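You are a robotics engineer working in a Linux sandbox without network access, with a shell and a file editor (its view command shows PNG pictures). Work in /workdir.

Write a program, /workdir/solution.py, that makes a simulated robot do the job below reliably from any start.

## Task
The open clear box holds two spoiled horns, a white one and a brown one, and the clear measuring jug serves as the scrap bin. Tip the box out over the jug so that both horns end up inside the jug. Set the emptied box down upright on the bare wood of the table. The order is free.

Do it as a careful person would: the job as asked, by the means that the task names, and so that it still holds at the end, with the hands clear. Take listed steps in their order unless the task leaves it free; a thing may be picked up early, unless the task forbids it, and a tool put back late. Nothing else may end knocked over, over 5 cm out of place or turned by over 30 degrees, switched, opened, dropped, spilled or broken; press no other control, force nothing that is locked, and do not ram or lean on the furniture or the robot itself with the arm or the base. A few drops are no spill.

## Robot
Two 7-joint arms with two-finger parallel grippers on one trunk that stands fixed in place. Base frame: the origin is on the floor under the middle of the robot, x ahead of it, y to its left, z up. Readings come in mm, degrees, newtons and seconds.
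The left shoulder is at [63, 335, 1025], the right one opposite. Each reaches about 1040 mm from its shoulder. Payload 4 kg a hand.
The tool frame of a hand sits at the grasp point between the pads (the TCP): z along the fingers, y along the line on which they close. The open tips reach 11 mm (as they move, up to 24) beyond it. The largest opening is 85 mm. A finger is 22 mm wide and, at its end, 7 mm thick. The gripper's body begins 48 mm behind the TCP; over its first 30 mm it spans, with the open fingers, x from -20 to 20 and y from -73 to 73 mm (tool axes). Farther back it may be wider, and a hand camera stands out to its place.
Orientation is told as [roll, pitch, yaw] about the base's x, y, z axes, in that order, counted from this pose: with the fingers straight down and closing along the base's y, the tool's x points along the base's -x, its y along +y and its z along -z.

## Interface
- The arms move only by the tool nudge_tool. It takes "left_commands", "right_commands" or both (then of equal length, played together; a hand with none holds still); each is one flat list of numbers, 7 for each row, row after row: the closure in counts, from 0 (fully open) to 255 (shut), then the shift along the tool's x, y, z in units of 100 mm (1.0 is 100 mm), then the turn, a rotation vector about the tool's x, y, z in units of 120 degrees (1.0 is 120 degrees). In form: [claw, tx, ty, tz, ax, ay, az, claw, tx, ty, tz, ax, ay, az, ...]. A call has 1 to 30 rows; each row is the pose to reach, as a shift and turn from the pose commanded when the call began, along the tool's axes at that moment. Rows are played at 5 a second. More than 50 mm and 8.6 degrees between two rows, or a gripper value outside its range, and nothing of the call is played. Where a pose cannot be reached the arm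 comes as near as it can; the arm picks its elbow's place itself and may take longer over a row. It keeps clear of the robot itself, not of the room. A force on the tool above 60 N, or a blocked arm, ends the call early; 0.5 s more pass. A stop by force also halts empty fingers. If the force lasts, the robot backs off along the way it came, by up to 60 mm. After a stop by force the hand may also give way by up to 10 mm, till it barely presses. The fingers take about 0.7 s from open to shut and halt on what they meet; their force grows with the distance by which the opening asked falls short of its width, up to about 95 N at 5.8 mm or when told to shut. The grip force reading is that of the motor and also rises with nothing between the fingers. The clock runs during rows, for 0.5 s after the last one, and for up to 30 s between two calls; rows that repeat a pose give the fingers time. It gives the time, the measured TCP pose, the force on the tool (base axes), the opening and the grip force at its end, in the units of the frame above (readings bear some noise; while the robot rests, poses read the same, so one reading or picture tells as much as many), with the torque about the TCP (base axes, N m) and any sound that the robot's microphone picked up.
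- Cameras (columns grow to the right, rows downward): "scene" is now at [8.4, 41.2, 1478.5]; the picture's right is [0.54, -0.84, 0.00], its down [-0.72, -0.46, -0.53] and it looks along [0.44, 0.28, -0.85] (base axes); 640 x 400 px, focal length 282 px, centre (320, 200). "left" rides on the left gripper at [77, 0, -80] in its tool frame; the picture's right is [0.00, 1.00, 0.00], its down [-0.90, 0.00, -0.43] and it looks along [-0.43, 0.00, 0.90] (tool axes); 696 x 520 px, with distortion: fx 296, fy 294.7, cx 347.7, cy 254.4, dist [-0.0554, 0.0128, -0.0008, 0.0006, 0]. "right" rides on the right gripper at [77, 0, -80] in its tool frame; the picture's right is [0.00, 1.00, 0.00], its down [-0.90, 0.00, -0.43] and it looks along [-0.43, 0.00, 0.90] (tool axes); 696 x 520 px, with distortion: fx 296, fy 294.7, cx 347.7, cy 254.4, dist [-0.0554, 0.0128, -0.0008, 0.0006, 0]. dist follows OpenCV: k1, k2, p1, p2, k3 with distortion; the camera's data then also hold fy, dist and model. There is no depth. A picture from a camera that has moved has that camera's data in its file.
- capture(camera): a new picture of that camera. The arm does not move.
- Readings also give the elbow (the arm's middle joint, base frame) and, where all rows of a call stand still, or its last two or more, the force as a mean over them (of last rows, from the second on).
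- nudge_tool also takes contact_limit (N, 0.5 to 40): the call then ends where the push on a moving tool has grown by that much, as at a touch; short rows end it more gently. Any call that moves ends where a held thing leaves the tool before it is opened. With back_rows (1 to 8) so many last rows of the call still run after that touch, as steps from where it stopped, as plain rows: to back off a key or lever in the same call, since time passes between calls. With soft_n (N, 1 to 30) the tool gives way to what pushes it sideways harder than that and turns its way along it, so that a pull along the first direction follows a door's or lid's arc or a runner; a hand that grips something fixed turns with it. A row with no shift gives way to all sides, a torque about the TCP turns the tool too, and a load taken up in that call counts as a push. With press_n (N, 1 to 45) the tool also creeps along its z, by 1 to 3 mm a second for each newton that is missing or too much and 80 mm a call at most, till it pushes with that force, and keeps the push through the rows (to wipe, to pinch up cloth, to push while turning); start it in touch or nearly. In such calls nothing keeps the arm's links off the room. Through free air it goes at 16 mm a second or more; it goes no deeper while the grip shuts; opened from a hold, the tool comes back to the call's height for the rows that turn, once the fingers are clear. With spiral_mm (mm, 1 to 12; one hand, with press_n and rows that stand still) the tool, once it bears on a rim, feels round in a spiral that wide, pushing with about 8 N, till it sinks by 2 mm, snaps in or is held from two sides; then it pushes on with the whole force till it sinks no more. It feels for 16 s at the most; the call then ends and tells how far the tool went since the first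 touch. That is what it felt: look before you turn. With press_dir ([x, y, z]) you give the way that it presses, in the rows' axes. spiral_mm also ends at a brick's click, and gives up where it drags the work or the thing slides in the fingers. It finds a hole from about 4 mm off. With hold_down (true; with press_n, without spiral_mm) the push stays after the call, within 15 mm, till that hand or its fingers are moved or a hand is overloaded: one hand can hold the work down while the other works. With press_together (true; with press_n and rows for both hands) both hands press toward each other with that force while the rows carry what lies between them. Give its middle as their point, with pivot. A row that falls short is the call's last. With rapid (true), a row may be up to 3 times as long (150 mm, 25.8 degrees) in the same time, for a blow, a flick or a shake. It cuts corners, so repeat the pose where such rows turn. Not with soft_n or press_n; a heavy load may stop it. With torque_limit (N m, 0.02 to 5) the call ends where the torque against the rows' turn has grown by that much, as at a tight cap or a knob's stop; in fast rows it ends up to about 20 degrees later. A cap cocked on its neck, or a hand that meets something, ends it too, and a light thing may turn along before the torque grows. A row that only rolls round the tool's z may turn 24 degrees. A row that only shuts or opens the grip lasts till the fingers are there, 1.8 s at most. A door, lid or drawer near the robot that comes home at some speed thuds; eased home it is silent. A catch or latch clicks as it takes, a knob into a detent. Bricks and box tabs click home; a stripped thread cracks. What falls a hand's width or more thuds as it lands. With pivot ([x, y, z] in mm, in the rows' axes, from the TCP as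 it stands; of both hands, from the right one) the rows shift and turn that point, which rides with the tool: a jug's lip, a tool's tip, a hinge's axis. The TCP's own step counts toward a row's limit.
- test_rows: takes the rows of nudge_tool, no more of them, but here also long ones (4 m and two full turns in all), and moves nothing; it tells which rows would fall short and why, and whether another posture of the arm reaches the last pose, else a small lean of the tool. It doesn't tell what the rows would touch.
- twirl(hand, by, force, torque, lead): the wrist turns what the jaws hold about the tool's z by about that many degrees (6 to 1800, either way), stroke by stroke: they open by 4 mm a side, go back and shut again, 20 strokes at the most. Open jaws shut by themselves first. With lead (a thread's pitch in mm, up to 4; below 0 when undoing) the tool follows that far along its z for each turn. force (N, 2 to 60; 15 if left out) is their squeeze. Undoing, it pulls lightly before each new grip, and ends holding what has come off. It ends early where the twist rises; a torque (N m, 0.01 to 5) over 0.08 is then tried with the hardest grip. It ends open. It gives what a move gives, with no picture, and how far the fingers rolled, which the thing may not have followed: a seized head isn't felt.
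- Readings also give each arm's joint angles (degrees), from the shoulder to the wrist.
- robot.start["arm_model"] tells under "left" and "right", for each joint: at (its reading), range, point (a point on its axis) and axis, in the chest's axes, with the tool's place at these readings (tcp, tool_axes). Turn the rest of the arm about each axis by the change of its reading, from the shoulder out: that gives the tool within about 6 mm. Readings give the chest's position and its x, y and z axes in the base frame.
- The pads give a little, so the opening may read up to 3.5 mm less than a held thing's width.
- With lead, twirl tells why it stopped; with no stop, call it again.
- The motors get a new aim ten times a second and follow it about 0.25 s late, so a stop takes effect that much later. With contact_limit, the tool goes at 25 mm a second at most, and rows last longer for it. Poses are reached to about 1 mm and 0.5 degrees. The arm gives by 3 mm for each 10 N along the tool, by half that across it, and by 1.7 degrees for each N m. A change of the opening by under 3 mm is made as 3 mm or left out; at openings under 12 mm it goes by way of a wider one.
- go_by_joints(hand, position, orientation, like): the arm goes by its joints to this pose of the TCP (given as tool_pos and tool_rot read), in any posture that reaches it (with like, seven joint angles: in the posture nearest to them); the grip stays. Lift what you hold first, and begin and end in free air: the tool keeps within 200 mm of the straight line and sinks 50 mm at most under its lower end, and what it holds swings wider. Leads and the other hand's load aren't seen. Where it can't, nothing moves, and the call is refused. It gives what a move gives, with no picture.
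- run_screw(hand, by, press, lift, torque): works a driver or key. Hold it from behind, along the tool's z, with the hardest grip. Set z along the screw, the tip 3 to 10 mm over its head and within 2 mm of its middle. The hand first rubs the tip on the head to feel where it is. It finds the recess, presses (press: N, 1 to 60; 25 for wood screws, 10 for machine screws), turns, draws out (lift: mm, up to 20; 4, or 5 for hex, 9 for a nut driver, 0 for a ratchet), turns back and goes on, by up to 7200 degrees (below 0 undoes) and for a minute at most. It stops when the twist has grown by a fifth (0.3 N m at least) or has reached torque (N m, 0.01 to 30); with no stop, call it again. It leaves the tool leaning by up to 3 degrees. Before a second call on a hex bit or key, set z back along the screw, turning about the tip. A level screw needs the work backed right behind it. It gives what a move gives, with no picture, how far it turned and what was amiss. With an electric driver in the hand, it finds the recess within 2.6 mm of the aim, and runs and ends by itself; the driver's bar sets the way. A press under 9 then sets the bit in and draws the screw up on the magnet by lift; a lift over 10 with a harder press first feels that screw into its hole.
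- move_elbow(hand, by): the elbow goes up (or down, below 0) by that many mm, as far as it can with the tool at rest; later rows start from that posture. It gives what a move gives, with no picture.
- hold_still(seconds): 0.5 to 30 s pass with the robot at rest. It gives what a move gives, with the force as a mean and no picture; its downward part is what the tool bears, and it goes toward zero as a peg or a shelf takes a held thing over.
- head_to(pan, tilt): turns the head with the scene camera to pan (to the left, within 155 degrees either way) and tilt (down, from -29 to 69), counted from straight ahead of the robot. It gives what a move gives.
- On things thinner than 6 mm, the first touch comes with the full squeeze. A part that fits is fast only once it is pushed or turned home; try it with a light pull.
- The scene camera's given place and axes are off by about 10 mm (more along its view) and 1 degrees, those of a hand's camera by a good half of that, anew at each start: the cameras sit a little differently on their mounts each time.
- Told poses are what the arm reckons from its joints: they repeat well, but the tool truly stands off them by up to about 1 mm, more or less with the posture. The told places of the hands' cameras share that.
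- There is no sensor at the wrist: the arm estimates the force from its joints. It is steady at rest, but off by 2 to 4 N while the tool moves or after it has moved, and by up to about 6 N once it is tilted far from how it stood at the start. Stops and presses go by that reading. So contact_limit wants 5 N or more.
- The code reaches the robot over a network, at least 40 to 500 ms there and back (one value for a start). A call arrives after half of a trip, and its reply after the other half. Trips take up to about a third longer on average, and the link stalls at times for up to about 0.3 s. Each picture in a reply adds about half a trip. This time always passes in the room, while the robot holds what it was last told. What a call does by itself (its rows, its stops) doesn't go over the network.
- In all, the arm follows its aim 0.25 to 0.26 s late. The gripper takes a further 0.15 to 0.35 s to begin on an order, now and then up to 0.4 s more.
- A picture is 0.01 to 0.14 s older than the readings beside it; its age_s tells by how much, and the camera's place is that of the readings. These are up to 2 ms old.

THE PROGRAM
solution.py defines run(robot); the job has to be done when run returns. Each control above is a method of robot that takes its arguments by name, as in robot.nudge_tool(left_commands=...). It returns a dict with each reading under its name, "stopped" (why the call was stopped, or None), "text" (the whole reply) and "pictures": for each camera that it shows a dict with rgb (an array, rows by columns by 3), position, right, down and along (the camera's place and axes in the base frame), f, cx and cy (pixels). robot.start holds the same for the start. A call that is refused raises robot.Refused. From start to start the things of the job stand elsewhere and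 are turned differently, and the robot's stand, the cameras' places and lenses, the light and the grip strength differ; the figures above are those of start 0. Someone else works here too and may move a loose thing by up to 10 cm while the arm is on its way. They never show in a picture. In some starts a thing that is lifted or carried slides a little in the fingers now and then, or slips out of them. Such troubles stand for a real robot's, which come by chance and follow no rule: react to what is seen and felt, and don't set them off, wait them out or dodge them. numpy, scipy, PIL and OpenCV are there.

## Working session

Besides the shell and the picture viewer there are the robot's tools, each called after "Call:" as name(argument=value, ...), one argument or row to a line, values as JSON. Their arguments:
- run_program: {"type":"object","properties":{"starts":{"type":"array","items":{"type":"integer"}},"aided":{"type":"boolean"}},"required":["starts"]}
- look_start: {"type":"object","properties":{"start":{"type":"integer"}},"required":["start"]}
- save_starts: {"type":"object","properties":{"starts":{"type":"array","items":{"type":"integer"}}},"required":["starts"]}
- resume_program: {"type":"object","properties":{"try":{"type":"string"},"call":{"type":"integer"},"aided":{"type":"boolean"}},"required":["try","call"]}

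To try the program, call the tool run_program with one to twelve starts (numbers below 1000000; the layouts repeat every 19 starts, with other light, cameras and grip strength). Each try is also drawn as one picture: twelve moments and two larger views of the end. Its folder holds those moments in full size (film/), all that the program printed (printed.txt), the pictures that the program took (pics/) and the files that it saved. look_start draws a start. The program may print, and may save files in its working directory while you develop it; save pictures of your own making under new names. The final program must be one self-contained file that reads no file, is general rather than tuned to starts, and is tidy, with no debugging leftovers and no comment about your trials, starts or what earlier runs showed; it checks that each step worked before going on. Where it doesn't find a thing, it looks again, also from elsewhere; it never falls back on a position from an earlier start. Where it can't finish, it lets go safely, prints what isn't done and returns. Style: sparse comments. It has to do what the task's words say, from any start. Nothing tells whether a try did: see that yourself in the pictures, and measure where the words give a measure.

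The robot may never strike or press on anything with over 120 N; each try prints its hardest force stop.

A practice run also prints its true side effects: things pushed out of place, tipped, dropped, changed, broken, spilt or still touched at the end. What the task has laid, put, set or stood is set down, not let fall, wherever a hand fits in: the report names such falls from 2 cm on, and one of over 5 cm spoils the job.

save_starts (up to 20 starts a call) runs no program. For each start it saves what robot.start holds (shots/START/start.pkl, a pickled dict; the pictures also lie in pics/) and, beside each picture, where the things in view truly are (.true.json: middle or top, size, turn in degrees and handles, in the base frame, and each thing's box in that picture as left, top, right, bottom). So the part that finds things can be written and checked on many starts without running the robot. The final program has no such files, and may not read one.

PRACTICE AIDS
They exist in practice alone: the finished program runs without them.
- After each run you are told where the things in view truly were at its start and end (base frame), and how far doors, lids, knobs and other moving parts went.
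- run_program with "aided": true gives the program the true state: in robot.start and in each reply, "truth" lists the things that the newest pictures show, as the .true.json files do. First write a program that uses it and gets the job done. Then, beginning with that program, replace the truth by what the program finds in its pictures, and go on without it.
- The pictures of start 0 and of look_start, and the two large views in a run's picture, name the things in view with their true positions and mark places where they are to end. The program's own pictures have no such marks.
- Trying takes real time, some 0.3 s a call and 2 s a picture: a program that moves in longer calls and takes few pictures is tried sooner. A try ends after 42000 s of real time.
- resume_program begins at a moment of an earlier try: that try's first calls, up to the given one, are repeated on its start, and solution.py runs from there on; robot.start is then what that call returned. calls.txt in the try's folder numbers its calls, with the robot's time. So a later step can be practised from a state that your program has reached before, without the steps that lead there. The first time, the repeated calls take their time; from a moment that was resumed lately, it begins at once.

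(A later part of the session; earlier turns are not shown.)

```bash
cd /workdir && wc -l dev/p1.py dev/p2.py dev/dbg.py && cat dev/p1.py
```

```text
  494 dev/p1.py
  365 dev/p2.py
   43 dev/dbg.py
  902 total
"""Tips the two horns out of the clear box into the jug and stands the box on bare wood."""
from dataclasses import dataclass, replace

import cv2
import numpy as np
from scipy.optimize import least_squares
from scipy.spatial.transform import Rotation

X, Y, Z = np.eye(3)
DOWN = np.diag([-1.0, 1.0, -1.0])
LIGHT, WARMTH, REDNESS = range(3)


def vec(*values):
    return np.array(values, float)


def rot(axis, degrees):
    return Rotation.from_rotvec(np.radians(degrees) * axis).as_matrix()


def blur(image, sigma):
    return cv2.GaussianBlur(image, (0, 0), sigma)


def sample(image, uv):
    return cv2.remap(image, uv[..., 0].astype(np.float32), uv[..., 1].astype(np.float32), cv2.INTER_LINEAR)


def shrink(mask, size):
    return cv2.erode(mask.astype(np.uint8), np.ones((size, size), np.uint8)) > 0


def apart(a, b):
    return float(np.linalg.norm(a[:2] - b[:2]))


# ---------------------------------------------------------------- cameras

class View:
    """A picture with its camera; mount corrects the told place (mm) and axes (degrees)."""

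    def __init__(self, picture, mount=np.zeros(6)):
        self.rgb = np.ascontiguousarray(picture["rgb"], np.uint8)
        self.told_place = np.array(picture["position"], float)
        axes = np.c_[picture["right"], picture["down"], picture["along"]]
        self.told_axes = Rotation.from_matrix(axes).as_matrix()
        self.focal = vec(picture["f"], picture.get("fy", picture["f"]))
        self.centre = vec(picture["cx"], picture["cy"])
        self.dist = np.array(picture.get("dist", np.zeros(5)), float)
        self.correct(mount)
        r, g, b = np.moveaxis(np.log(blur(self.rgb.astype(np.float32), 0.8) + 4), 2, 0)
        self.tones = np.dstack([(r + g + b) / 3, r - b, r - g])
        self.coloured = np.uint8(blur(np.maximum(r - b, g - r), 5) > 0.22)
        self.clear = self._clear_of_fingers()

    def correct(self, mount):
        self.place = self.told_place + self.told_axes @ mount[:3]
        self.axes = self.told_axes @ Rotation.from_rotvec(np.radians(mount[3:])).as_matrix()

    def _clear_of_fingers(self):
        bright = blur(self.rgb.max(2), 1.5)
        _, labels = cv2.connectedComponents((bright < 0.3 * np.percentile(bright, 75)).astype(np.uint8))
        fingers = np.isin(labels, labels[-1][labels[-1] > 0])
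        fingers[:len(fingers) // 2] = False
        clear = shrink(~shrink(~shrink(~fingers, 21), 21), 11)
        clear[:3] = clear[-3:] = clear[:, :3] = clear[:, -3:] = False
        return clear.astype(np.float32)

    def project(self, points):
        local = (points - self.place) @ self.axes
        depth = np.maximum(local[..., 2], 1e-3)
        x, y = local[..., 0] / depth, local[..., 1] / depth
        k1, k2, p1, p2, k3 = self.dist
        r = np.minimum(x * x + y * y, 4)
        gain = 1 + r * (k1 + r * (k2 + r * k3))
        bent = np.stack([x * gain + 2 * p1 * x * y + p2 * (r + 2 * x * x),
                         y * gain + 2 * p2 * x * y + p1 * (r + 2 * y * y)], -1)
        return np.clip(bent * self.focal + self.centre, -1e4, 1e4)

    def rays(self, uv):
        matrix = np.r_[np.c_[np.diag(self.focal), self.centre], [Z]]
        flat = cv2.undistortPoints(np.array(uv, float).reshape(-1, 1, 2), matrix, self.dist)[:, 0]
        rays = np.c_[flat, np.ones(len(flat))]
        return rays / np.linalg.norm(rays, axis=1, keepdims=True)

    def read(self, points):
        """The tones seen at a grid of points, and which of them are in sight."""
        uv = self.project(points)
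        return sample(self.tones, uv), sample(self.clear, uv) > 0.99


def on_level(place, directions, z):
    return place + directions * ((z - place[..., 2:]) / np.minimum(directions[..., 2:], -0.05))


def level_grid(low, high, step, z):
    x, y = np.meshgrid(np.arange(low[0], high[0], step), np.arange(low[1], high[1], step), indexing="ij")
    return np.dstack([x, y, np.full_like(x, z)])


def match_features(views):
    """Rays to coloured spots that two views share, as (view, view, rays, rays), and the heights of those spots."""
    sift = cv2.SIFT_create(2500, contrastThreshold=0.015)
    found = [sift.detectAndCompute(cv2.cvtColor(view.rgb, cv2.COLOR_RGB2GRAY),
                                   np.uint8(view.clear * view.coloured)) for view in views]
    pairs, heights = [], []
    for i, j in zip(*np.triu_indices(len(views), 1)):
        (spots_a, codes_a), (spots_b, codes_b) = found[i], found[j]
        if min(len(spots_a), len(spots_b)) < 10:
            continue
        good = [m for m, n in cv2.BFMatcher().knnMatch(codes_a, codes_b, k=2) if m.distance < 0.8 * n.distance]
        if good:
            rays_a = views[i].rays([spots_a[m.queryIdx].pt for m in good])
            rays_b = views[j].rays([spots_b[m.trainIdx].pt for m in good])
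            levels = np.arange(600, 950, 2.0)[:, None, None]
            gaps = np.linalg.norm(on_level(views[i].place, rays_a @ views[i].axes.T, levels)
                                  - on_level(views[j].place, rays_b @ views[j].axes.T, levels), axis=2)
            keep = gaps.min(0) < 30
            pairs.append((i, j, rays_a[keep], rays_b[keep]))
            heights += list(levels.ravel()[gaps.argmin(0)[keep]])
    return pairs, heights


def match_on_plane(views, z):
    """Matches the table's own pattern between views laid flat at its height."""
    step = 1.25
    grid = level_grid((380, -550), (1100, 700), step, z)
    flats = []
    for view in views:
        tones, seen = view.read(grid)
        detail = blur(tones[..., LIGHT], 1.2) - blur(tones[..., LIGHT], 5)
        detail /= np.sqrt(blur(detail * detail, 10) + 1e-4)
        usable = shrink(seen, 31) & (sample(view.coloured, view.project(grid)) > 0)
        flats.append((np.clip(128 + 45 * detail, 0, 255).astype(np.uint8), usable))
    pairs = []
    for i, j in zip(*np.triu_indices(len(views), 1)):
        (a, usable_a), (b, usable_b) = flats[i], flats[j]
        here = cv2.goodFeaturesToTrack(a, 500, 0.08, 14, mask=np.uint8(usable_a & usable_b), blockSize=15)
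        if here is None:
            continue
        there, ok, error = cv2.calcOpticalFlowPyrLK(a, b, here, None, winSize=(25, 25), maxLevel=1)
        back, ok_back, _ = cv2.calcOpticalFlowPyrLK(b, a, there, None, winSize=(25, 25), maxLevel=1)
        keep = ((ok & ok_back > 0) & (np.linalg.norm(back - here, axis=2) < 0.3) & (error < 20))[:, 0]
        if keep.sum() >= 5:
            rays = [view.rays(view.project(grid[0, 0] + np.c_[spots[keep, 0, ::-1] * step, np.zeros(keep.sum())]))
                    for view, spots in ((views[i], here), (views[j], there))]
            pairs.append((i, j, *rays))
    return pairs


def adjust(views, pairs, values, scales):
    """Makes matched rays meet on one level. Values: its height, the mount, and a small turn for each view."""
    owners = [np.concatenate([np.full(len(pair[2]), pair[k]) for pair in pairs]) for k in (0, 1)]
    rays = [np.vstack([pair[k] for pair in pairs]) for k in (2, 3)]
    leeway = np.r_[np.inf, [6] * 3, [0.5] * 3, [0.1] * 3 * len(views)]

    def gaps(trial):
        for view, turn in zip(views, trial[7:].reshape(-1, 3)):
            view.correct(trial[1:7] + np.r_[0, 0, 0, turn])
        places, axes = np.array([view.place for view in views]), np.array([view.axes for view in views])
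        a, b = (on_level(places[owner], np.einsum("nij,nj->ni", axes[owner], ray), trial[0])
                for owner, ray in zip(owners, rays))
        return (a - b)[:, :2]

    for scale in scales:
        weights = 1 / (1 + (gaps(values) ** 2).sum(1, keepdims=True) / scale ** 2) / max(scale, 2)
        values = least_squares(lambda v: np.r_[(gaps(v) * weights).ravel(), v / leeway], values, max_nfev=4).x
    return values, int((np.linalg.norm(gaps(values), axis=1) < 3).sum())


def calibrate(views):
    """The hand camera's mount and the table's height, or None."""
    pairs, heights = match_features(views)
    if len(heights) < 30:
        return None
    values = np.r_[np.median(heights), np.zeros(6 + 3 * len(views))]
    values, _ = adjust(views, pairs, values, (20, 12, 8, 5, 3, 3))
    pairs = match_on_plane(views, values[0])
    if not pairs:
        return None
    values, agreeing = adjust(views, pairs, values, (4, 2, 2))
    return (values[1:7], float(values[0])) if agreeing >= 60 else None


# ---------------------------------------------------------------- the box and the jug

@dataclass
class Box:
    rim: np.ndarray
    yaw: float
    length: float = 162.0
    width: float = 90.0
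    height: float = 58.0

    @property
    def axes(self):
        return rot(Z, self.yaw)

    def outside(self, points):
        """How far points lie outside the rim's outline, seen from above."""
        corner = 0.27 * self.width
        q = abs((points - self.rim) @ self.axes)[..., :2] - vec(self.length, self.width) / 2 + corner
        return np.linalg.norm(np.maximum(q, 0), axis=-1) + np.minimum(q.max(-1), 0) - corner

    def outline(self):
        corner = 0.27 * self.width
        half = vec(self.length / 2 - corner, self.width / 2 - corner, 0)
        points, normals = [], []
        for k, count in enumerate((12, 30, 12, 30)):
            start, end = (half * np.sign(rot(Z, 90 * k + turn) @ X) for turn in (-45, 45))
            points += [*np.linspace(start, end, count, endpoint=False), *[end] * 10]
            normals += [rot(Z, 90 * k + turn) @ X for turn in [0] * count + list(range(0, 90, 9))]
        normals = np.array(normals) @ self.axes.T
        return self.rim + np.array(points) @ self.axes.T + corner * normals, normals


@dataclass
class Jug:
    rim: np.ndarray
    radius: float = 59.0
    foot_radius: float = 49.0
    height: float = 143.0

    @property
    def foot(self):
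        return self.rim - Z * self.height

    @property
    def reach(self):
        """From the axis to the far side of the handle."""
        return 1.78 * self.radius


def circle(centre, radius, count=100):
    angles = np.linspace(0, 2 * np.pi, count, endpoint=False)
    normals = np.c_[np.cos(angles), np.sin(angles), np.zeros(count)]
    return centre + radius * normals, normals


def search_grid(z, near=None):
    if near is None:
        return level_grid((330, -520), (880, 680), 2.5, z)
    return level_grid(near - 210, near + 210, 2.5, z)


def edge_field(views, grid, mix):
    """Summed directions of the rise of a tone, and how many views see each point."""
    field, count = 0, 0
    for view in views:
        tones, seen = view.read(grid)
        slope = np.dstack(np.gradient(blur(tones @ np.float32(mix), 1)))
        seen = shrink(seen, 5).astype(np.float32)
        field = field + slope * (seen / np.sqrt((slope ** 2).sum(2) + 0.015 ** 2))[..., None]
        count = count + seen
    return field, count


def line_field(views, grid):
    """As edge_field, for edges and thin lines of either sign (directions with doubled angle)."""
    field, count = 0, 0
    for view in views:
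        tones, seen = view.read(grid)
        gx, gy = np.gradient(blur(tones[..., :2] * np.float32([0.5, 1]), 0.7), axis=(0, 1))
        xx, yy, xy = (blur(product.sum(2), 1) for product in (gx * gx, gy * gy, gx * gy))
        seen = shrink(seen, 5).astype(np.float32)
        field = field + np.dstack([xx - yy, 2 * xy]) * (seen / (xx + yy + 0.006 ** 2))[..., None]
        count = count + seen
    return field, count


def match_outline(field, count, outside, doubled=False):
    """How well the field follows an outline (given as distances from it) at every grid point."""
    weight = np.exp(-0.5 * (outside / 2.5) ** 2)
    weight /= weight.sum()
    gx, gy = np.gradient(outside)
    angle = np.arctan2(gy, gx) * (2 if doubled else 1)
    total, seen = (sum(cv2.filter2D(image, -1, kernel, borderType=cv2.BORDER_CONSTANT) for image, kernel in terms)
                   for terms in (zip(cv2.split(field), (weight * np.cos(angle), weight * np.sin(angle))),
                                 [(count, weight)]))
    return total / np.maximum(seen + 0.1, 1)


def peaks(score, number):
    tops = np.argwhere(score == cv2.dilate(score, np.ones((21, 21), np.uint8)))
    return [tuple(top) for top in tops[np.argsort(-score[tuple(tops.T)])[:number]]]


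def trace(views, points, normals, reach, response):
    """For each view, the outline's points that show an edge nearby, and where that edge lies."""
    offsets = np.arange(-reach - 6, reach + 6.1, 0.5)
    strip = points[:, None] + normals[:, None] * offsets[:, None]
    traces = []
    for view in views:
        tones, seen = view.read(strip)
        pixel = np.linalg.norm(points.mean(0) - view.place) / view.focal[0]
        tones = cv2.GaussianBlur(tones, (0, 0), sigmaX=max(1.5, 1.5 * pixel), sigmaY=1.2)
        strength = response(tones)[:, 12:-12]
        best = strength.argmax(1)
        index = np.flatnonzero(seen.all(1))
        spots = strip[index, best[index] + 12]
        sharp = (best[index] % (strength.shape[1] - 1) > 0) & (strength.max(1)[index] > 0.002)
        traces.append((view.place, index, spots, sharp, pixel))
    return traces


def fit_outlines(views, outlines, start, leeway, reaches):
    """Fits a model's level outlines to the views. Gives its values and the share that fits in each view."""
    def misses(values):
        for (points, normals, _), traces in zip(outlines(values), found):
            for place, index, spots, sharp, pixel in traces:
                hits = on_level(place, spots - place, points[0, 2])
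                miss = ((hits - points[index]) * normals[index]).sum(1) / (0.5 + 0.5 * pixel)
                yield np.where(sharp, miss, 30)

    values = start
    for reach in reaches:
        found = [trace(views, points, normals, reach, response) for points, normals, response in outlines(values)]
        values = least_squares(lambda v: np.concatenate([*misses(v), *[(v - start) / leeway] * 3]),
                               values, loss="cauchy", f_scale=max(0.7, reach / 6)).x
    shares = [(abs(miss) < 1).sum() / max(len(miss), 50) for miss in misses(values)]
    return values, np.reshape(shares, (-1, len(views)))


def box_edge(tones):
    return np.gradient(tones[..., WARMTH], axis=1)


def jug_lip(tones):
    warmth = tones[..., WARMTH]
    return np.minimum(np.roll(warmth, 6, 1), np.roll(warmth, -6, 1)) - warmth


def jug_floor_edge(tones):
    return np.gradient(tones[..., WARMTH] - 0.5 * tones[..., LIGHT], axis=1)


def fit_box(views, box, table, resize=True):
    def model(v):
        return Box(vec(v[0], v[1], table.z + v[5]), *v[2:])

    start = vec(*box.rim[:2], box.yaw, box.length, box.width, box.height)
    leeway = vec(50, 50, 50, *((4, 3, 1.5) if resize else (0.01, 0.01, 0.01)))
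    values, shares = fit_outlines(views, lambda v: [(*model(v).outline(), box_edge)], start, leeway, (9, 5, 3))
    return model(values), shares[0]


def fit_jug(views, jug, table, resize=True):
    def model(v):
        return Jug(vec(v[0], v[1], table.z + v[4]), *v[2:])

    def outlines(v):
        trial = model(v)
        return [(*circle(trial.rim, trial.radius), jug_lip),
                (*circle(trial.foot + 3 * Z, trial.foot_radius), jug_floor_edge)]

    start = vec(*jug.rim[:2], jug.radius, jug.foot_radius, jug.height)
    leeway = vec(50, 50, *((3, 3, 5) if resize else (0.01, 0.01, 0.01)))
    values, shares = fit_outlines(views, outlines, start, leeway, (9, 5, 3))
    return model(values), shares


def box_candidates(views, table, like, near=None):
    grid = search_grid(table.z + like.height, near)
    field, count = edge_field(views, grid, (0, 1, 0))
    patch = level_grid((-110, -110), (111, 111), 2.5, 0)
    yaws = np.arange(0, 180, 5.0)
    scores = np.array([match_outline(field, count, replace(like, rim=0 * Z, yaw=yaw).outside(patch)) for yaw in yaws])
    best = scores.max(0) * np.minimum(table.wood_around(grid) / 0.7, 1)
    return [(replace(like, rim=grid[top], yaw=yaws[scores[:, top[0], top[1]].argmax()]), best[top])
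            for top in peaks(best, 3)]


def jug_candidates(views, table, like, near=None):
    rims, feet = search_grid(table.z + like.height, near), search_grid(table.z + 3, near)
    radii = np.linalg.norm(level_grid((-80, -80), (81, 81), 2.5, 0), axis=2)
    score = (match_outline(*line_field(views, rims), radii - like.radius, doubled=True)
             + match_outline(*edge_field(views, feet, (-0.5, 1, 0)), radii - like.foot_radius)) / 2
    score *= np.minimum(table.wood_around(feet) / 0.7, 1)
    return [(replace(like, rim=rims[top]), score[top]) for top in peaks(score, 3)]


def wood_share(views, grid):
    """For points of the table top, the share of the views that show the colour of its wood there."""
    votes, count = 0, 0
    for view in views:
        tones, seen = view.read(grid)
        warm = tones[seen & (tones[..., WARMTH] > 0.25) & (tones[..., REDNESS] > 0)]
        if len(warm) < 100:
            continue
        level = np.percentile(warm[:, LIGHT], 70)
        off = blur(tones, 1) - np.median(warm[abs(warm[:, LIGHT] - level) < 0.2], axis=0)
        wood = (off[..., LIGHT] > -0.5) & (abs(off[..., WARMTH]) < 0.3) & (abs(off[..., REDNESS]) < 0.15)
        votes, count = votes + (wood & seen), count + seen
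    return (votes / np.maximum(count, 1) * np.ones(grid.shape[:2])).astype(np.float32)


def behind_front_edge(views, grid):
    """How far points of the table's plane lie behind its front edge: the best straight step from dark to light."""
    rise, count = 0, 0
    for view in views:
        tones, seen = view.read(grid)
        seen = shrink(seen, 5)
        rise = rise + np.clip(np.gradient(blur(tones[..., LIGHT], 1), axis=0), -0.1, 0.1) * seen
        count = count + seen
    rise = (rise / np.maximum(count, 1)).ravel()
    lines = []
    for angle in np.arange(-30, 30, 0.5):
        depth = (grid - grid[0, 0]) @ rot(Z, angle)[:, 0] + 1000
        sums = np.bincount((depth.ravel() / 2.5).astype(int), rise)
        lines.append((sums.max(), angle, sums.argmax() * 2.5))
    _, angle, edge = max(lines)
    return (grid - grid[0, 0]) @ rot(Z, angle)[:, 0] + 1000 - edge


class Table:
    """The table top's height and a map of its bare wood."""

    def __init__(self, views, z):
        self.z = z
        self.grid = level_grid((280, -560), (900, 700), 2.5, z)
        self.wood = (wood_share(views, self.grid) > 0.2) & (behind_front_edge(views, self.grid) > 0)

    def _look_up(self, image, points):
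        return sample(image, (points[..., 1::-1] - self.grid[0, 0, 1::-1]) / 2.5)

    def wood_around(self, points):
        return self._look_up(blur(self.wood.astype(np.float32), 14), points)

    def fill_under(self, box):
        """What the box hides is wood if wood lies all round it."""
        outside = box.outside(self.grid)
        if self.wood[(outside > 20) & (outside < 35)].mean() > 0.95:
            self.wood |= outside <= 20

    def margins(self, box, places):
        """How much bare wood would be left round the box at each of these places."""
        room = 2.5 * cv2.distanceTransform(self.wood.astype(np.uint8), cv2.DIST_L2, 5)
        spine = np.linspace(-0.5, 0.5, 9)[:, None] * (box.length - box.width) * box.axes[:, 0]
        return self._look_up(room, places[:, None] + spine).min(1) - box.width / 2

    def free_place(self, box, jug, wanted):
        places = level_grid(wanted - 200, wanted + 201, 10, box.rim[2]).reshape(-1, 3)
        from_jug = box.outside(jug.rim - places + box.rim) - jug.reach
        lack = np.maximum(25 - self.margins(box, places), 0) + np.maximum(10 - from_jug, 0)
        return replace(box, rim=places[np.argmin(np.linalg.norm(places - wanted, axis=1) + 20 * lack)])


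def end_in_place(view, box):
    """Whether the bare wood stops at the box's right end, and no sooner."""
    rim_end = box.rim - box.axes[:, 0] * box.length / 2
    shown = view.place + (rim_end - view.place) * (1 + box.height / (view.place[2] - rim_end[2]))
    expected = min((shown - box.rim) @ box.axes[:, 0], 9 - box.length / 2)
    strip = level_grid((expected - 45, -15), (expected + 12, 16), 1, -box.height)
    tones, seen = view.read(box.rim + strip @ box.axes.T)
    warmth = np.where(seen.all(1), tones[..., WARMTH].mean(1), np.nan)
    fall = np.nan_to_num(warmth[:-4] - warmth[4:])
    return fall[35:].max() > 0.03 and fall[:33].max() < 0.07


def horn_marks(views, grid, inside):
    """Where all the views show something white, and something brown. Glints differ from view to view."""
    white, brown = inside, inside
    for view in views:
        tones, seen = view.read(grid)
        around = tones[seen & ~inside]
        if len(around) < 100:
            continue
        off = tones - np.median(around[around[:, LIGHT] > np.percentile(around[:, LIGHT], 80) - 0.3], axis=0)
        white = white & (~seen | (off[..., WARMTH] < -0.2) & (off[..., LIGHT] > -0.3))
        brown = brown & (~seen | (off[..., WARMTH] - off[..., LIGHT] > 0.5))
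    return {"white": shrink(white, 3), "brown": shrink(brown, 3)}


def horns_in_jug(views, jug):
    grid = level_grid(jug.rim - 110, jug.rim + 110, 2, jug.foot[2] + 22)
    marks = horn_marks(views, grid, np.linalg.norm((grid - jug.rim)[..., :2], axis=2) < jug.foot_radius + 2)
    return {name: 4 * int(mask.sum()) for name, mask in marks.items()}


def jug_shift(before, after, jug):
    """How far the jug has gone between two pictures of the head camera, and how good that match is (0 to 1)."""
    grid = level_grid(jug.rim - 200, jug.rim + 201, 2.5, jug.foot[2] + 20)
    fields = []
    for view in (before, after):
        slope = np.dstack(np.gradient(view.read(grid)[0][..., LIGHT]))
        fields.append(slope / np.sqrt((slope ** 2).sum(2, keepdims=True) + 0.018 ** 2))
    middle = np.s_[52:-52, 52:-52]
    disc = np.float32(np.linalg.norm((grid - jug.rim)[middle][..., :2], axis=2) < jug.foot_radius + 14)
    pattern = fields[0][middle] * disc[..., None]
    energy = cv2.matchTemplate((fields[1] ** 2).sum(2), disc, cv2.TM_CCORR) * (pattern ** 2).sum()
    score = cv2.matchTemplate(fields[1], pattern, cv2.TM_CCORR) / np.sqrt(np.maximum(energy, 1e-6))
    top = peaks(score, 1)[0]
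    return vec(top[0] - 52, top[1] - 52, 0) * 2.5, float(score[top])
```

```bash
cd /workdir && cat dev/p2.py && cat dev/dbg.py
```

```text
# ---------------------------------------------------------------- the arms

OPEN, NARROW, SHUT = 0, 185, 255


class Mishap(Exception):
    """A step that didn't work."""


def turn_between(a, b):
    return Rotation.from_matrix(b @ a.T).as_rotvec(degrees=True)


def subdivide(start, path, step, turn):
    poses = []
    for (p, P), (q, Q) in zip([start, *path], path):
        twist = turn_between(P, Q)
        count = int(np.ceil(max(1, np.linalg.norm(q - p) / step, np.linalg.norm(twist) / turn)))
        poses += [(p + (q - p) * k / count, rot(twist, k / count) @ P) for k in range(1, count + 1)]
    return poses


class Arm:
    """Moves one hand through poses, each a position and a rotation matrix in the base frame."""

    def __init__(self, robot, hand):
        self.robot, self.hand, self.claw, self.state = robot, hand, OPEN, robot.start

    @property
    def pose(self):
        turn = Rotation.from_euler("xyz", self.state[self.hand + "_tool_rot"], degrees=True)
        return np.array(self.state[self.hand + "_tool_pos"], float), turn.as_matrix() @ DOWN

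    @property
    def opening(self):
        return self.state[self.hand + "_grip_width"]

    def _commands(self, poses):
        p, P = self.pose
        rows = [[self.claw, *P.T @ (q - p) / 100, *P.T @ turn_between(P, Q) / 120] for q, Q in poses]
        return {self.hand + "_commands": np.ravel(rows).tolist()}

    def reaches(self, path):
        try:
            return "fall short" not in self.robot.test_rows(**self._commands(path))["text"]
        except self.robot.Refused:
            return False

    def is_at(self, pose, mm=5, degrees=3):
        p, P = self.pose
        return np.linalg.norm(pose[0] - p) < mm and np.linalg.norm(turn_between(P, pose[1])) < degrees

    def move(self, path, step=40, turn=7.5, **options):
        """Gives whether the hand got there."""
        poses = subdivide(self.pose, path, step, turn)
        while poses:
            batch, poses = subdivide(self.pose, poses[:1], 48, 8.3) + poses[1:24], poses[24:]
            self.state = self.robot.nudge_tool(**self._commands(batch), **options)
            if self.state["stopped"] or not self.is_at(batch[-1]):
                return False
        return True

    def grip(self, claw):
        self.claw = claw
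        self.move([self.pose])

    def go_by_joints(self, pose, like):
        angles = Rotation.from_matrix(pose[1] @ DOWN).as_euler("xyz", degrees=True)
        try:
            self.state = self.robot.go_by_joints(hand=self.hand, position=pose[0].tolist(),
                                                 orientation=angles.tolist(), like=like)
        except self.robot.Refused:
            self.move([pose])


# ---------------------------------------------------------------- poses

PARKED = (vec(330, -600, 1200), rot(Z, -60) @ DOWN), [-45, 10, 0, 75, 0, 95, 150]
READY = (vec(540, 120, 1160), rot(Z, 90) @ DOWN), [25, 30, 0, 50, 0, 100, 65]
SURVEY = [((490, 380, 1130), 20, 15), ((480, 130, 1130), 25, 0), ((490, -110, 1100), 18, -5)]
SURVEY_SHIFTS = [(0, 0, 0), (70, -50, 20), (-20, 70, 50)]
WALL_DRAFT = 6.5
LIFT = 30
CARRY_TILT = 15


def looking_down(position, lean, roll):
    """A pose with the camera on the far side of the fingers, where it has a clear view."""
    return np.array(position, float), rot(X, -roll) @ rot(Y, -lean) @ rot(Z, 180) @ DOWN


@dataclass
class Grasp:
    """A deep pinch on the long wall that faces the robot. The hand leans away from the pouring end."""
    box: Box
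    along: float
    lean: float

    def hand(self, rim, axes, back=0.0):
        """The tool's pose when the box's rim has this middle and these axes."""
        tool = axes @ rot(X, -WALL_DRAFT) @ rot(Y, -self.lean) @ DOWN
        return rim + axes @ vec(self.along, self.box.width / 2 - 5.5, -23) - back * tool[:, 2], tool

    def standing(self, box, lift=0.0, back=0.0):
        return self.hand(box.rim + Z * lift, box.axes, back)

    def tipped(self, jug, heading, tilt):
        """The box's pouring lip stays a little short of the jug's axis, its lowest point clear of the rim."""
        axes = rot(Z, heading) @ rot(Y, tilt)
        sag = max(0.0, -axes[2] @ vec(-7, 0, -self.box.height - 3))
        lip = jug.rim - rot(Z, heading)[:, 0] * jug.radius / 3 + Z * (np.interp(tilt, [50, 90], [32, 17]) + sag)
        return self.hand(lip - axes[:, 0] * self.box.length / 2, axes)

    def tipping(self, jug, heading, first, last, step):
        return [self.tipped(jug, heading, tilt) for tilt in np.linspace(first, last, int(abs(last - first) / step) + 1)]

    @property
    def full_tilt(self):
        """Beyond this the wrist would come near the table."""
        return min(130, 120 + self.lean)

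    def approach(self, box, jug, heading):
        """From just above the box's place to the jug: low at first, rising before the handle is near."""
        low, _ = self.standing(box, LIFT)
        over, tool = self.tipped(jug, heading, CARRY_TILT)
        clear = jug.reach + box.length / 2 + 35
        way = np.linspace(0, 1, 41)[:, None] * (over - low) * vec(1, 1, 0)
        near = [apart(box.rim + shift, jug.rim) < clear for shift in way]
        foot = low + way[max(np.argmax(near) - 1, 0)]
        level = self.standing(box)[1]
        return [(low, level), (foot, level), (vec(*foot[:2], over[2]), tool), (over, tool)]


# ---------------------------------------------------------------- the job

class Job:
    def __init__(self, robot):
        self.robot = robot
        self.arm = Arm(robot, "left")
        self.mount, self.table, self.views = np.zeros(6), None, []
        self.box, self.jug, self.home, self.head_view = None, None, None, None
        self.missing = ["white", "brown"]
        self.surveys, self.holding = 0, False
        self.doubted = {"box": [], "jug": []}

    def picture(self, camera="left"):
        mount = self.mount if camera == "left" else np.zeros(6)
        return View(self.robot.capture(camera=camera)["pictures"][camera], mount)

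    def look_from(self, *poses):
        """A picture from the first of these poses that is in reach."""
        self.arm.move([next((pose for pose in poses[:-1] if self.arm.reaches([pose])), poses[-1])])
        return self.picture()

    def survey(self):
        """Looks over the whole table, each time from other places."""
        shift = vec(*SURVEY_SHIFTS[self.surveys % len(SURVEY_SHIFTS)])
        self.surveys += 1
        self.arm.go_by_joints(*READY)
        self.views = [self.picture()]
        self.views += [self.look_from(looking_down(shift + place, lean, roll)) for place, lean, roll in SURVEY]
        if self.table is None:
            calibration = calibrate(self.views)
            if calibration is None:
                raise Mishap("the table wasn't found")
            self.mount, height = calibration
            self.table = Table(self.views, height)

    def find(self, name, known, search, inspect):
        """Looks closely where a thing was last seen, then wherever a survey of the table suggests."""
        if known is not None and inspect(known):
            return
        for fresh in (known is not None or not self.views, True):
            if fresh:
                self.survey()
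            if any(inspect(guess) for guess, score in search(self.views) if score > 0.25):
                return
        raise Mishap(f"the {name} wasn't found standing on the table")

    def inspect_jug(self, guess):
        for _ in range(3):
            x, y, z = guess.rim
            side = self.look_from(looking_down((max(x - 75, 440), y + (130 if y < 0 else -130), z + 130), 14, -8))
            top = self.look_from(looking_down((max(x - 60, 440), y + 10, z + 150), 14, 10))
            seen, score = jug_candidates([top], self.table, guess, guess.rim)[0]
            if score < 0.42:
                return False
            if apart(seen.rim, guess.rim) < 15:
                self.jug = fit_jug([side, top], seen, self.table, resize=self.jug is None)[0]
                self.missing = [name for name, area in horns_in_jug([side, top], self.jug).items() if area < 100]
                self.head_view = self.picture("scene")
                return True
            guess = seen
        return False

    def inspect_box(self, guess):
        for _ in range(3):
            views = [self.look_from(*[(guess.rim + guess.axes @ vec(ahead, aside, 190), guess.axes @ rot(Y, lean) @ DOWN)
                                      for ahead, lean in ((40, 10), (80, 22), (130, 35))]) for aside in (120, 0)]
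            seen, score = box_candidates(views[1:], self.table, guess, guess.rim)[0]
            if score < 0.55:
                return False
            box, shares = fit_box(views, seen, self.table, resize=self.box is None)
            if apart(box.rim, guess.rim) < 25 and shares.min() > 0.65:
                self.box = replace(box, yaw=box.yaw % 180)
                if self.home is None:
                    self.home = box.rim
                    self.table.fill_under(box)
                return True
            guess = seen
        return False

    def look(self):
        if self.table is None:
            self.survey()
        self.find("jug", self.jug, lambda views: jug_candidates(views, self.table, self.jug or Jug(0 * Z)),
                  self.inspect_jug)
        self.find("box", self.box, lambda views: box_candidates(views, self.table, self.box or Box(0 * Z, 0)),
                  self.inspect_box)

    def trust(self, name, place):
        """A quick check that has twice doubted a place which a close look then bore out is set aside."""
        return sum(apart(place, earlier) < 5 for earlier in self.doubted[name]) >= 2

    def plan_pour(self):
        for along, lean in ((-30, 15), (-30, 8), (-30, 0), (-15, 0)):
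            grasp = Grasp(self.box, along, lean)
            entry = [grasp.standing(self.box, back=95), grasp.standing(self.box)]
            if self.arm.reaches(entry):
                for heading in (90, 75, 105, 60, 45):
                    tipping = grasp.tipping(self.jug, heading, 30, grasp.full_tilt, 10)
                    if self.arm.reaches(entry + grasp.approach(self.box, self.jug, heading) + tipping):
                        return grasp, heading
        return None

    def take(self, grasp):
        arm, box = self.arm, self.box
        above = grasp.standing(box, back=80)
        arm.claw = NARROW
        if not arm.move([(above[0] + 40 * Z, above[1]), above] if arm.reaches([(above[0] + 40 * Z, above[1])])
                        else [above]):
            raise Mishap("the hand didn't get above the box")
        view = self.picture()
        seen, shares = fit_box([view], box, self.table, resize=False)
        self.confirm_box(shares[0] > 0.4 and apart(seen.rim, box.rim) < 5 and end_in_place(view, box))
        if not arm.move([grasp.standing(box)], step=15, contact_limit=12):
            raise Mishap("the fingers met something on their way into the box")
        arm.grip(SHUT)
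        if not 2.5 < arm.opening < 6.6:
            raise Mishap("the fingers didn't close flat on the box's wall")
        self.confirm_box(end_in_place(self.picture(), box))
        self.holding = True

    def confirm_box(self, in_place):
        if not in_place and not self.trust("box", self.box.rim):
            self.doubted["box"].append(self.box.rim)
            raise Mishap("the box is no longer where it was")

    def carry(self, path, **pace):
        arrived = self.arm.move(path, **pace)
        if self.arm.opening < 2:
            self.holding = False
            raise Mishap("the box slipped out of the fingers")
        return arrived

    def jug_stayed(self):
        shift, match = jug_shift(self.head_view, self.picture("scene"), self.jug)
        if np.linalg.norm(shift) < 8 and match > 0.55 or self.trust("jug", self.jug.rim):
            return True
        self.doubted["jug"].append(self.jug.rim)
        if match > 0.4:
            self.jug = replace(self.jug, rim=self.jug.rim + shift)
        return False

    def pour(self, grasp, heading):
        """Tips the held box out over the jug, if all is as planned, and brings it back to the table."""
        arm, jug, first_opening = self.arm, self.jug, self.arm.opening
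        route = grasp.approach(self.box, jug, heading)
        ready = self.carry(route[:1], step=15) and self.carry(route[1:] + [grasp.tipped(jug, heading, 20)], step=30)
        if ready and self.jug_stayed() and arm.opening < first_opening + 1.2:
            tipping = grasp.tipping(jug, heading, 22.5, grasp.full_tilt, 2.5)
            self.carry(tipping + tipping[-1:] * 4)
            reached = np.argmin([np.linalg.norm(turn_between(arm.pose[1], tool)) for _, tool in tipping])
            self.carry(tipping[reached::-2] + route[-1:])
        place = self.table.free_place(self.box, self.jug, self.box.rim)
        back = grasp.approach(place, self.jug, heading)[2::-1]
        self.carry(back if arm.pose[0][2] > back[0][0][2] - 30 else back[2:], step=30)
        self.set_down(grasp, place)

    def shift_box(self, wanted):
        """Carries the box, just above the table, to bare wood near a wanted place."""
        place = self.table.free_place(self.box, self.jug, wanted)
        for along, lean in ((-30, 8), (-15, 0), (0, -12), (15, -25)):
            grasp = Grasp(self.box, along, lean)
            route = [grasp.standing(self.box, LIFT), grasp.standing(place, LIFT)]
            if self.arm.reaches([grasp.standing(self.box, back=95), grasp.standing(self.box), *route]):
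                self.take(grasp)
                self.carry(route, step=20)
                return self.set_down(grasp, place)
        raise Mishap("the box is out of reach")

    def set_down(self, grasp, place):
        arm = self.arm
        if not self.carry([grasp.standing(place, LIFT)]):
            raise Mishap("the box couldn't be brought over its place")
        for _ in range(3):
            self.carry([grasp.standing(place, -5)], step=4, contact_limit=10)
            if arm.pose[0][2] < grasp.standing(place, 16)[0][2]:
                break
        self.box = place
        self.let_go()

    def let_go(self):
        """Draws the fingers off the box's wall. A box still held is first lowered till it stands."""
        arm = self.arm
        if arm.claw == OPEN:
            return
        self.holding = False
        arm.grip(NARROW)
        p, P = arm.pose
        arm.move([(p - 80 * P[:, 2], P)])
        arm.claw = OPEN
        p, P = arm.pose
        arm.move([(vec(p[0] - 20, p[1] + 30, max(p[2], self.table.z + 230)), P)])

    def undone(self):
        items = [f"the {name} horn isn't in the jug" for name in self.missing]
        if self.box is None or self.table.margins(self.box, self.box.rim[None])[0] < 0:
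            items.append("the box doesn't stand on the bare wood")
        return items

    def work(self):
        """One step towards the goal, from what was just seen."""
        plan = self.plan_pour() if self.missing else None
        if plan:
            self.take(plan[0])
            self.pour(*plan)
        elif self.missing:
            self.shift_box(self.box.rim + vec(-20, 100, 0))
        else:
            self.shift_box(self.home)

    def run(self):
        self.robot.head_to(pan=15, tilt=50)
        Arm(self.robot, "right").go_by_joints(*PARKED)
        trouble = []
        for rounds_left in range(7, -1, -1):
            try:
                self.look()
                trouble = self.undone()
                if not trouble or not rounds_left:
                    break
                self.work()
            except (Mishap, self.robot.Refused) as mishap:
                print(f"Setback: {mishap}.")
                trouble = [*self.undone(), str(mishap)]
                self.let_go()
        print(f"Not done: {'; '.join(trouble)}." if trouble else
              "Done: both horns are in the jug and the box stands upright on the bare wood.")


def run(robot):
    Job(robot).run()


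import pickle as _pk, traceback as _tb
_out=open('out.txt','w');_log=[]
def _p(*a): _out.write(' '.join(map(str,a))+'\n');_out.flush()
np.set_printoptions(precision=1,suppress=True,linewidth=200)
class _Spy:
    def __init__(s,r): s.r=r;s.start=r.start;s.Refused=r.Refused;s.last=dict(r.start);s.truth={}
    def __getattr__(s,n):
        def f(**k):
            rep=getattr(s.r,n)(**k);import sys;fr=sys._getframe(1);who=[]
            while fr and len(who)<4:
                if fr.f_code.co_name not in('move','picture','carry','look_from','<listcomp>','<genexpr>','run','find','look','work'): who.append(fr.f_code.co_name)
                fr=fr.f_back
            who='<'.join(who[:2])
            if n=='test_rows':
                if 'short' in rep['text']: _p('  test',who,rep['text'][:110])
                return rep
            s.last.update(rep)
            for t in rep.get('truth') or []:
                o=s.truth.get(t['name'])
                if o and 'centre' in t and t['name'] in('food box','measuring jug') and s.last['left_grip_width']>15 and np.linalg.norm(np.subtract(o['centre'],t['centre']))>4: _p('!MOVED',t['name'],o['centre'],o['yaw'],'->',t['centre'],t['yaw'],t['tilt'])
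                s.truth[t['name']]=t
            if n=='capture': _log.append((who,{**{k:v for k,v in s.last.items() if k not in('text','arm_model')},'all':dict(s.truth)}));_p('  pic',len(_log)-1,who,k['camera'])
            elif 'left_tool_pos' in rep: _p(n[:5],who,rep['time'],rep['left_tool_pos'],rep['left_tool_rot'],'w',rep['left_grip_width'],'F',rep['left_wrist_force'],'q',[round(q) for q in rep['left_joint angles']],('!HEARD '+str(rep['heard'])) if rep.get('heard') else '',('!STOP '+rep['stopped'][:90]) if rep.get('stopped') else '')
            return rep
        return f
def _watch(name,show):
    f=globals()[name]
    def g(*a,**k):
        r=f(*a,**k);_p('#',name,show(r));return r
    globals()[name]=g
_watch('calibrate',lambda r:r)
for _n in('box_candidates','jug_candidates'): _watch(_n,lambda r:[(b.rim[:2].round().tolist(),round(float(s),2)) for b,s in r])
_watch('fit_box',lambda r:(r[0].rim,np.array([r[0].yaw,r[0].length,r[0].width,r[0].height]),(r[1]*100).round()))
_watch('fit_jug',lambda r:(r[0].rim,np.array([r[0].radius,r[0].foot_radius,r[0].height]),(r[1]*100).round().ravel()))
for _n in('horns_in_jug','jug_shift','end_in_place'): _watch(_n,lambda r:r)
_print=print
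def print(*a): _print(*a);_p('!PRINT',*a)
def run(robot):
    try: Job(_Spy(robot)).run()
    except BaseException: _p(_tb.format_exc());raise
    finally: _pk.dump(_log,open('log.pkl','wb'))
```

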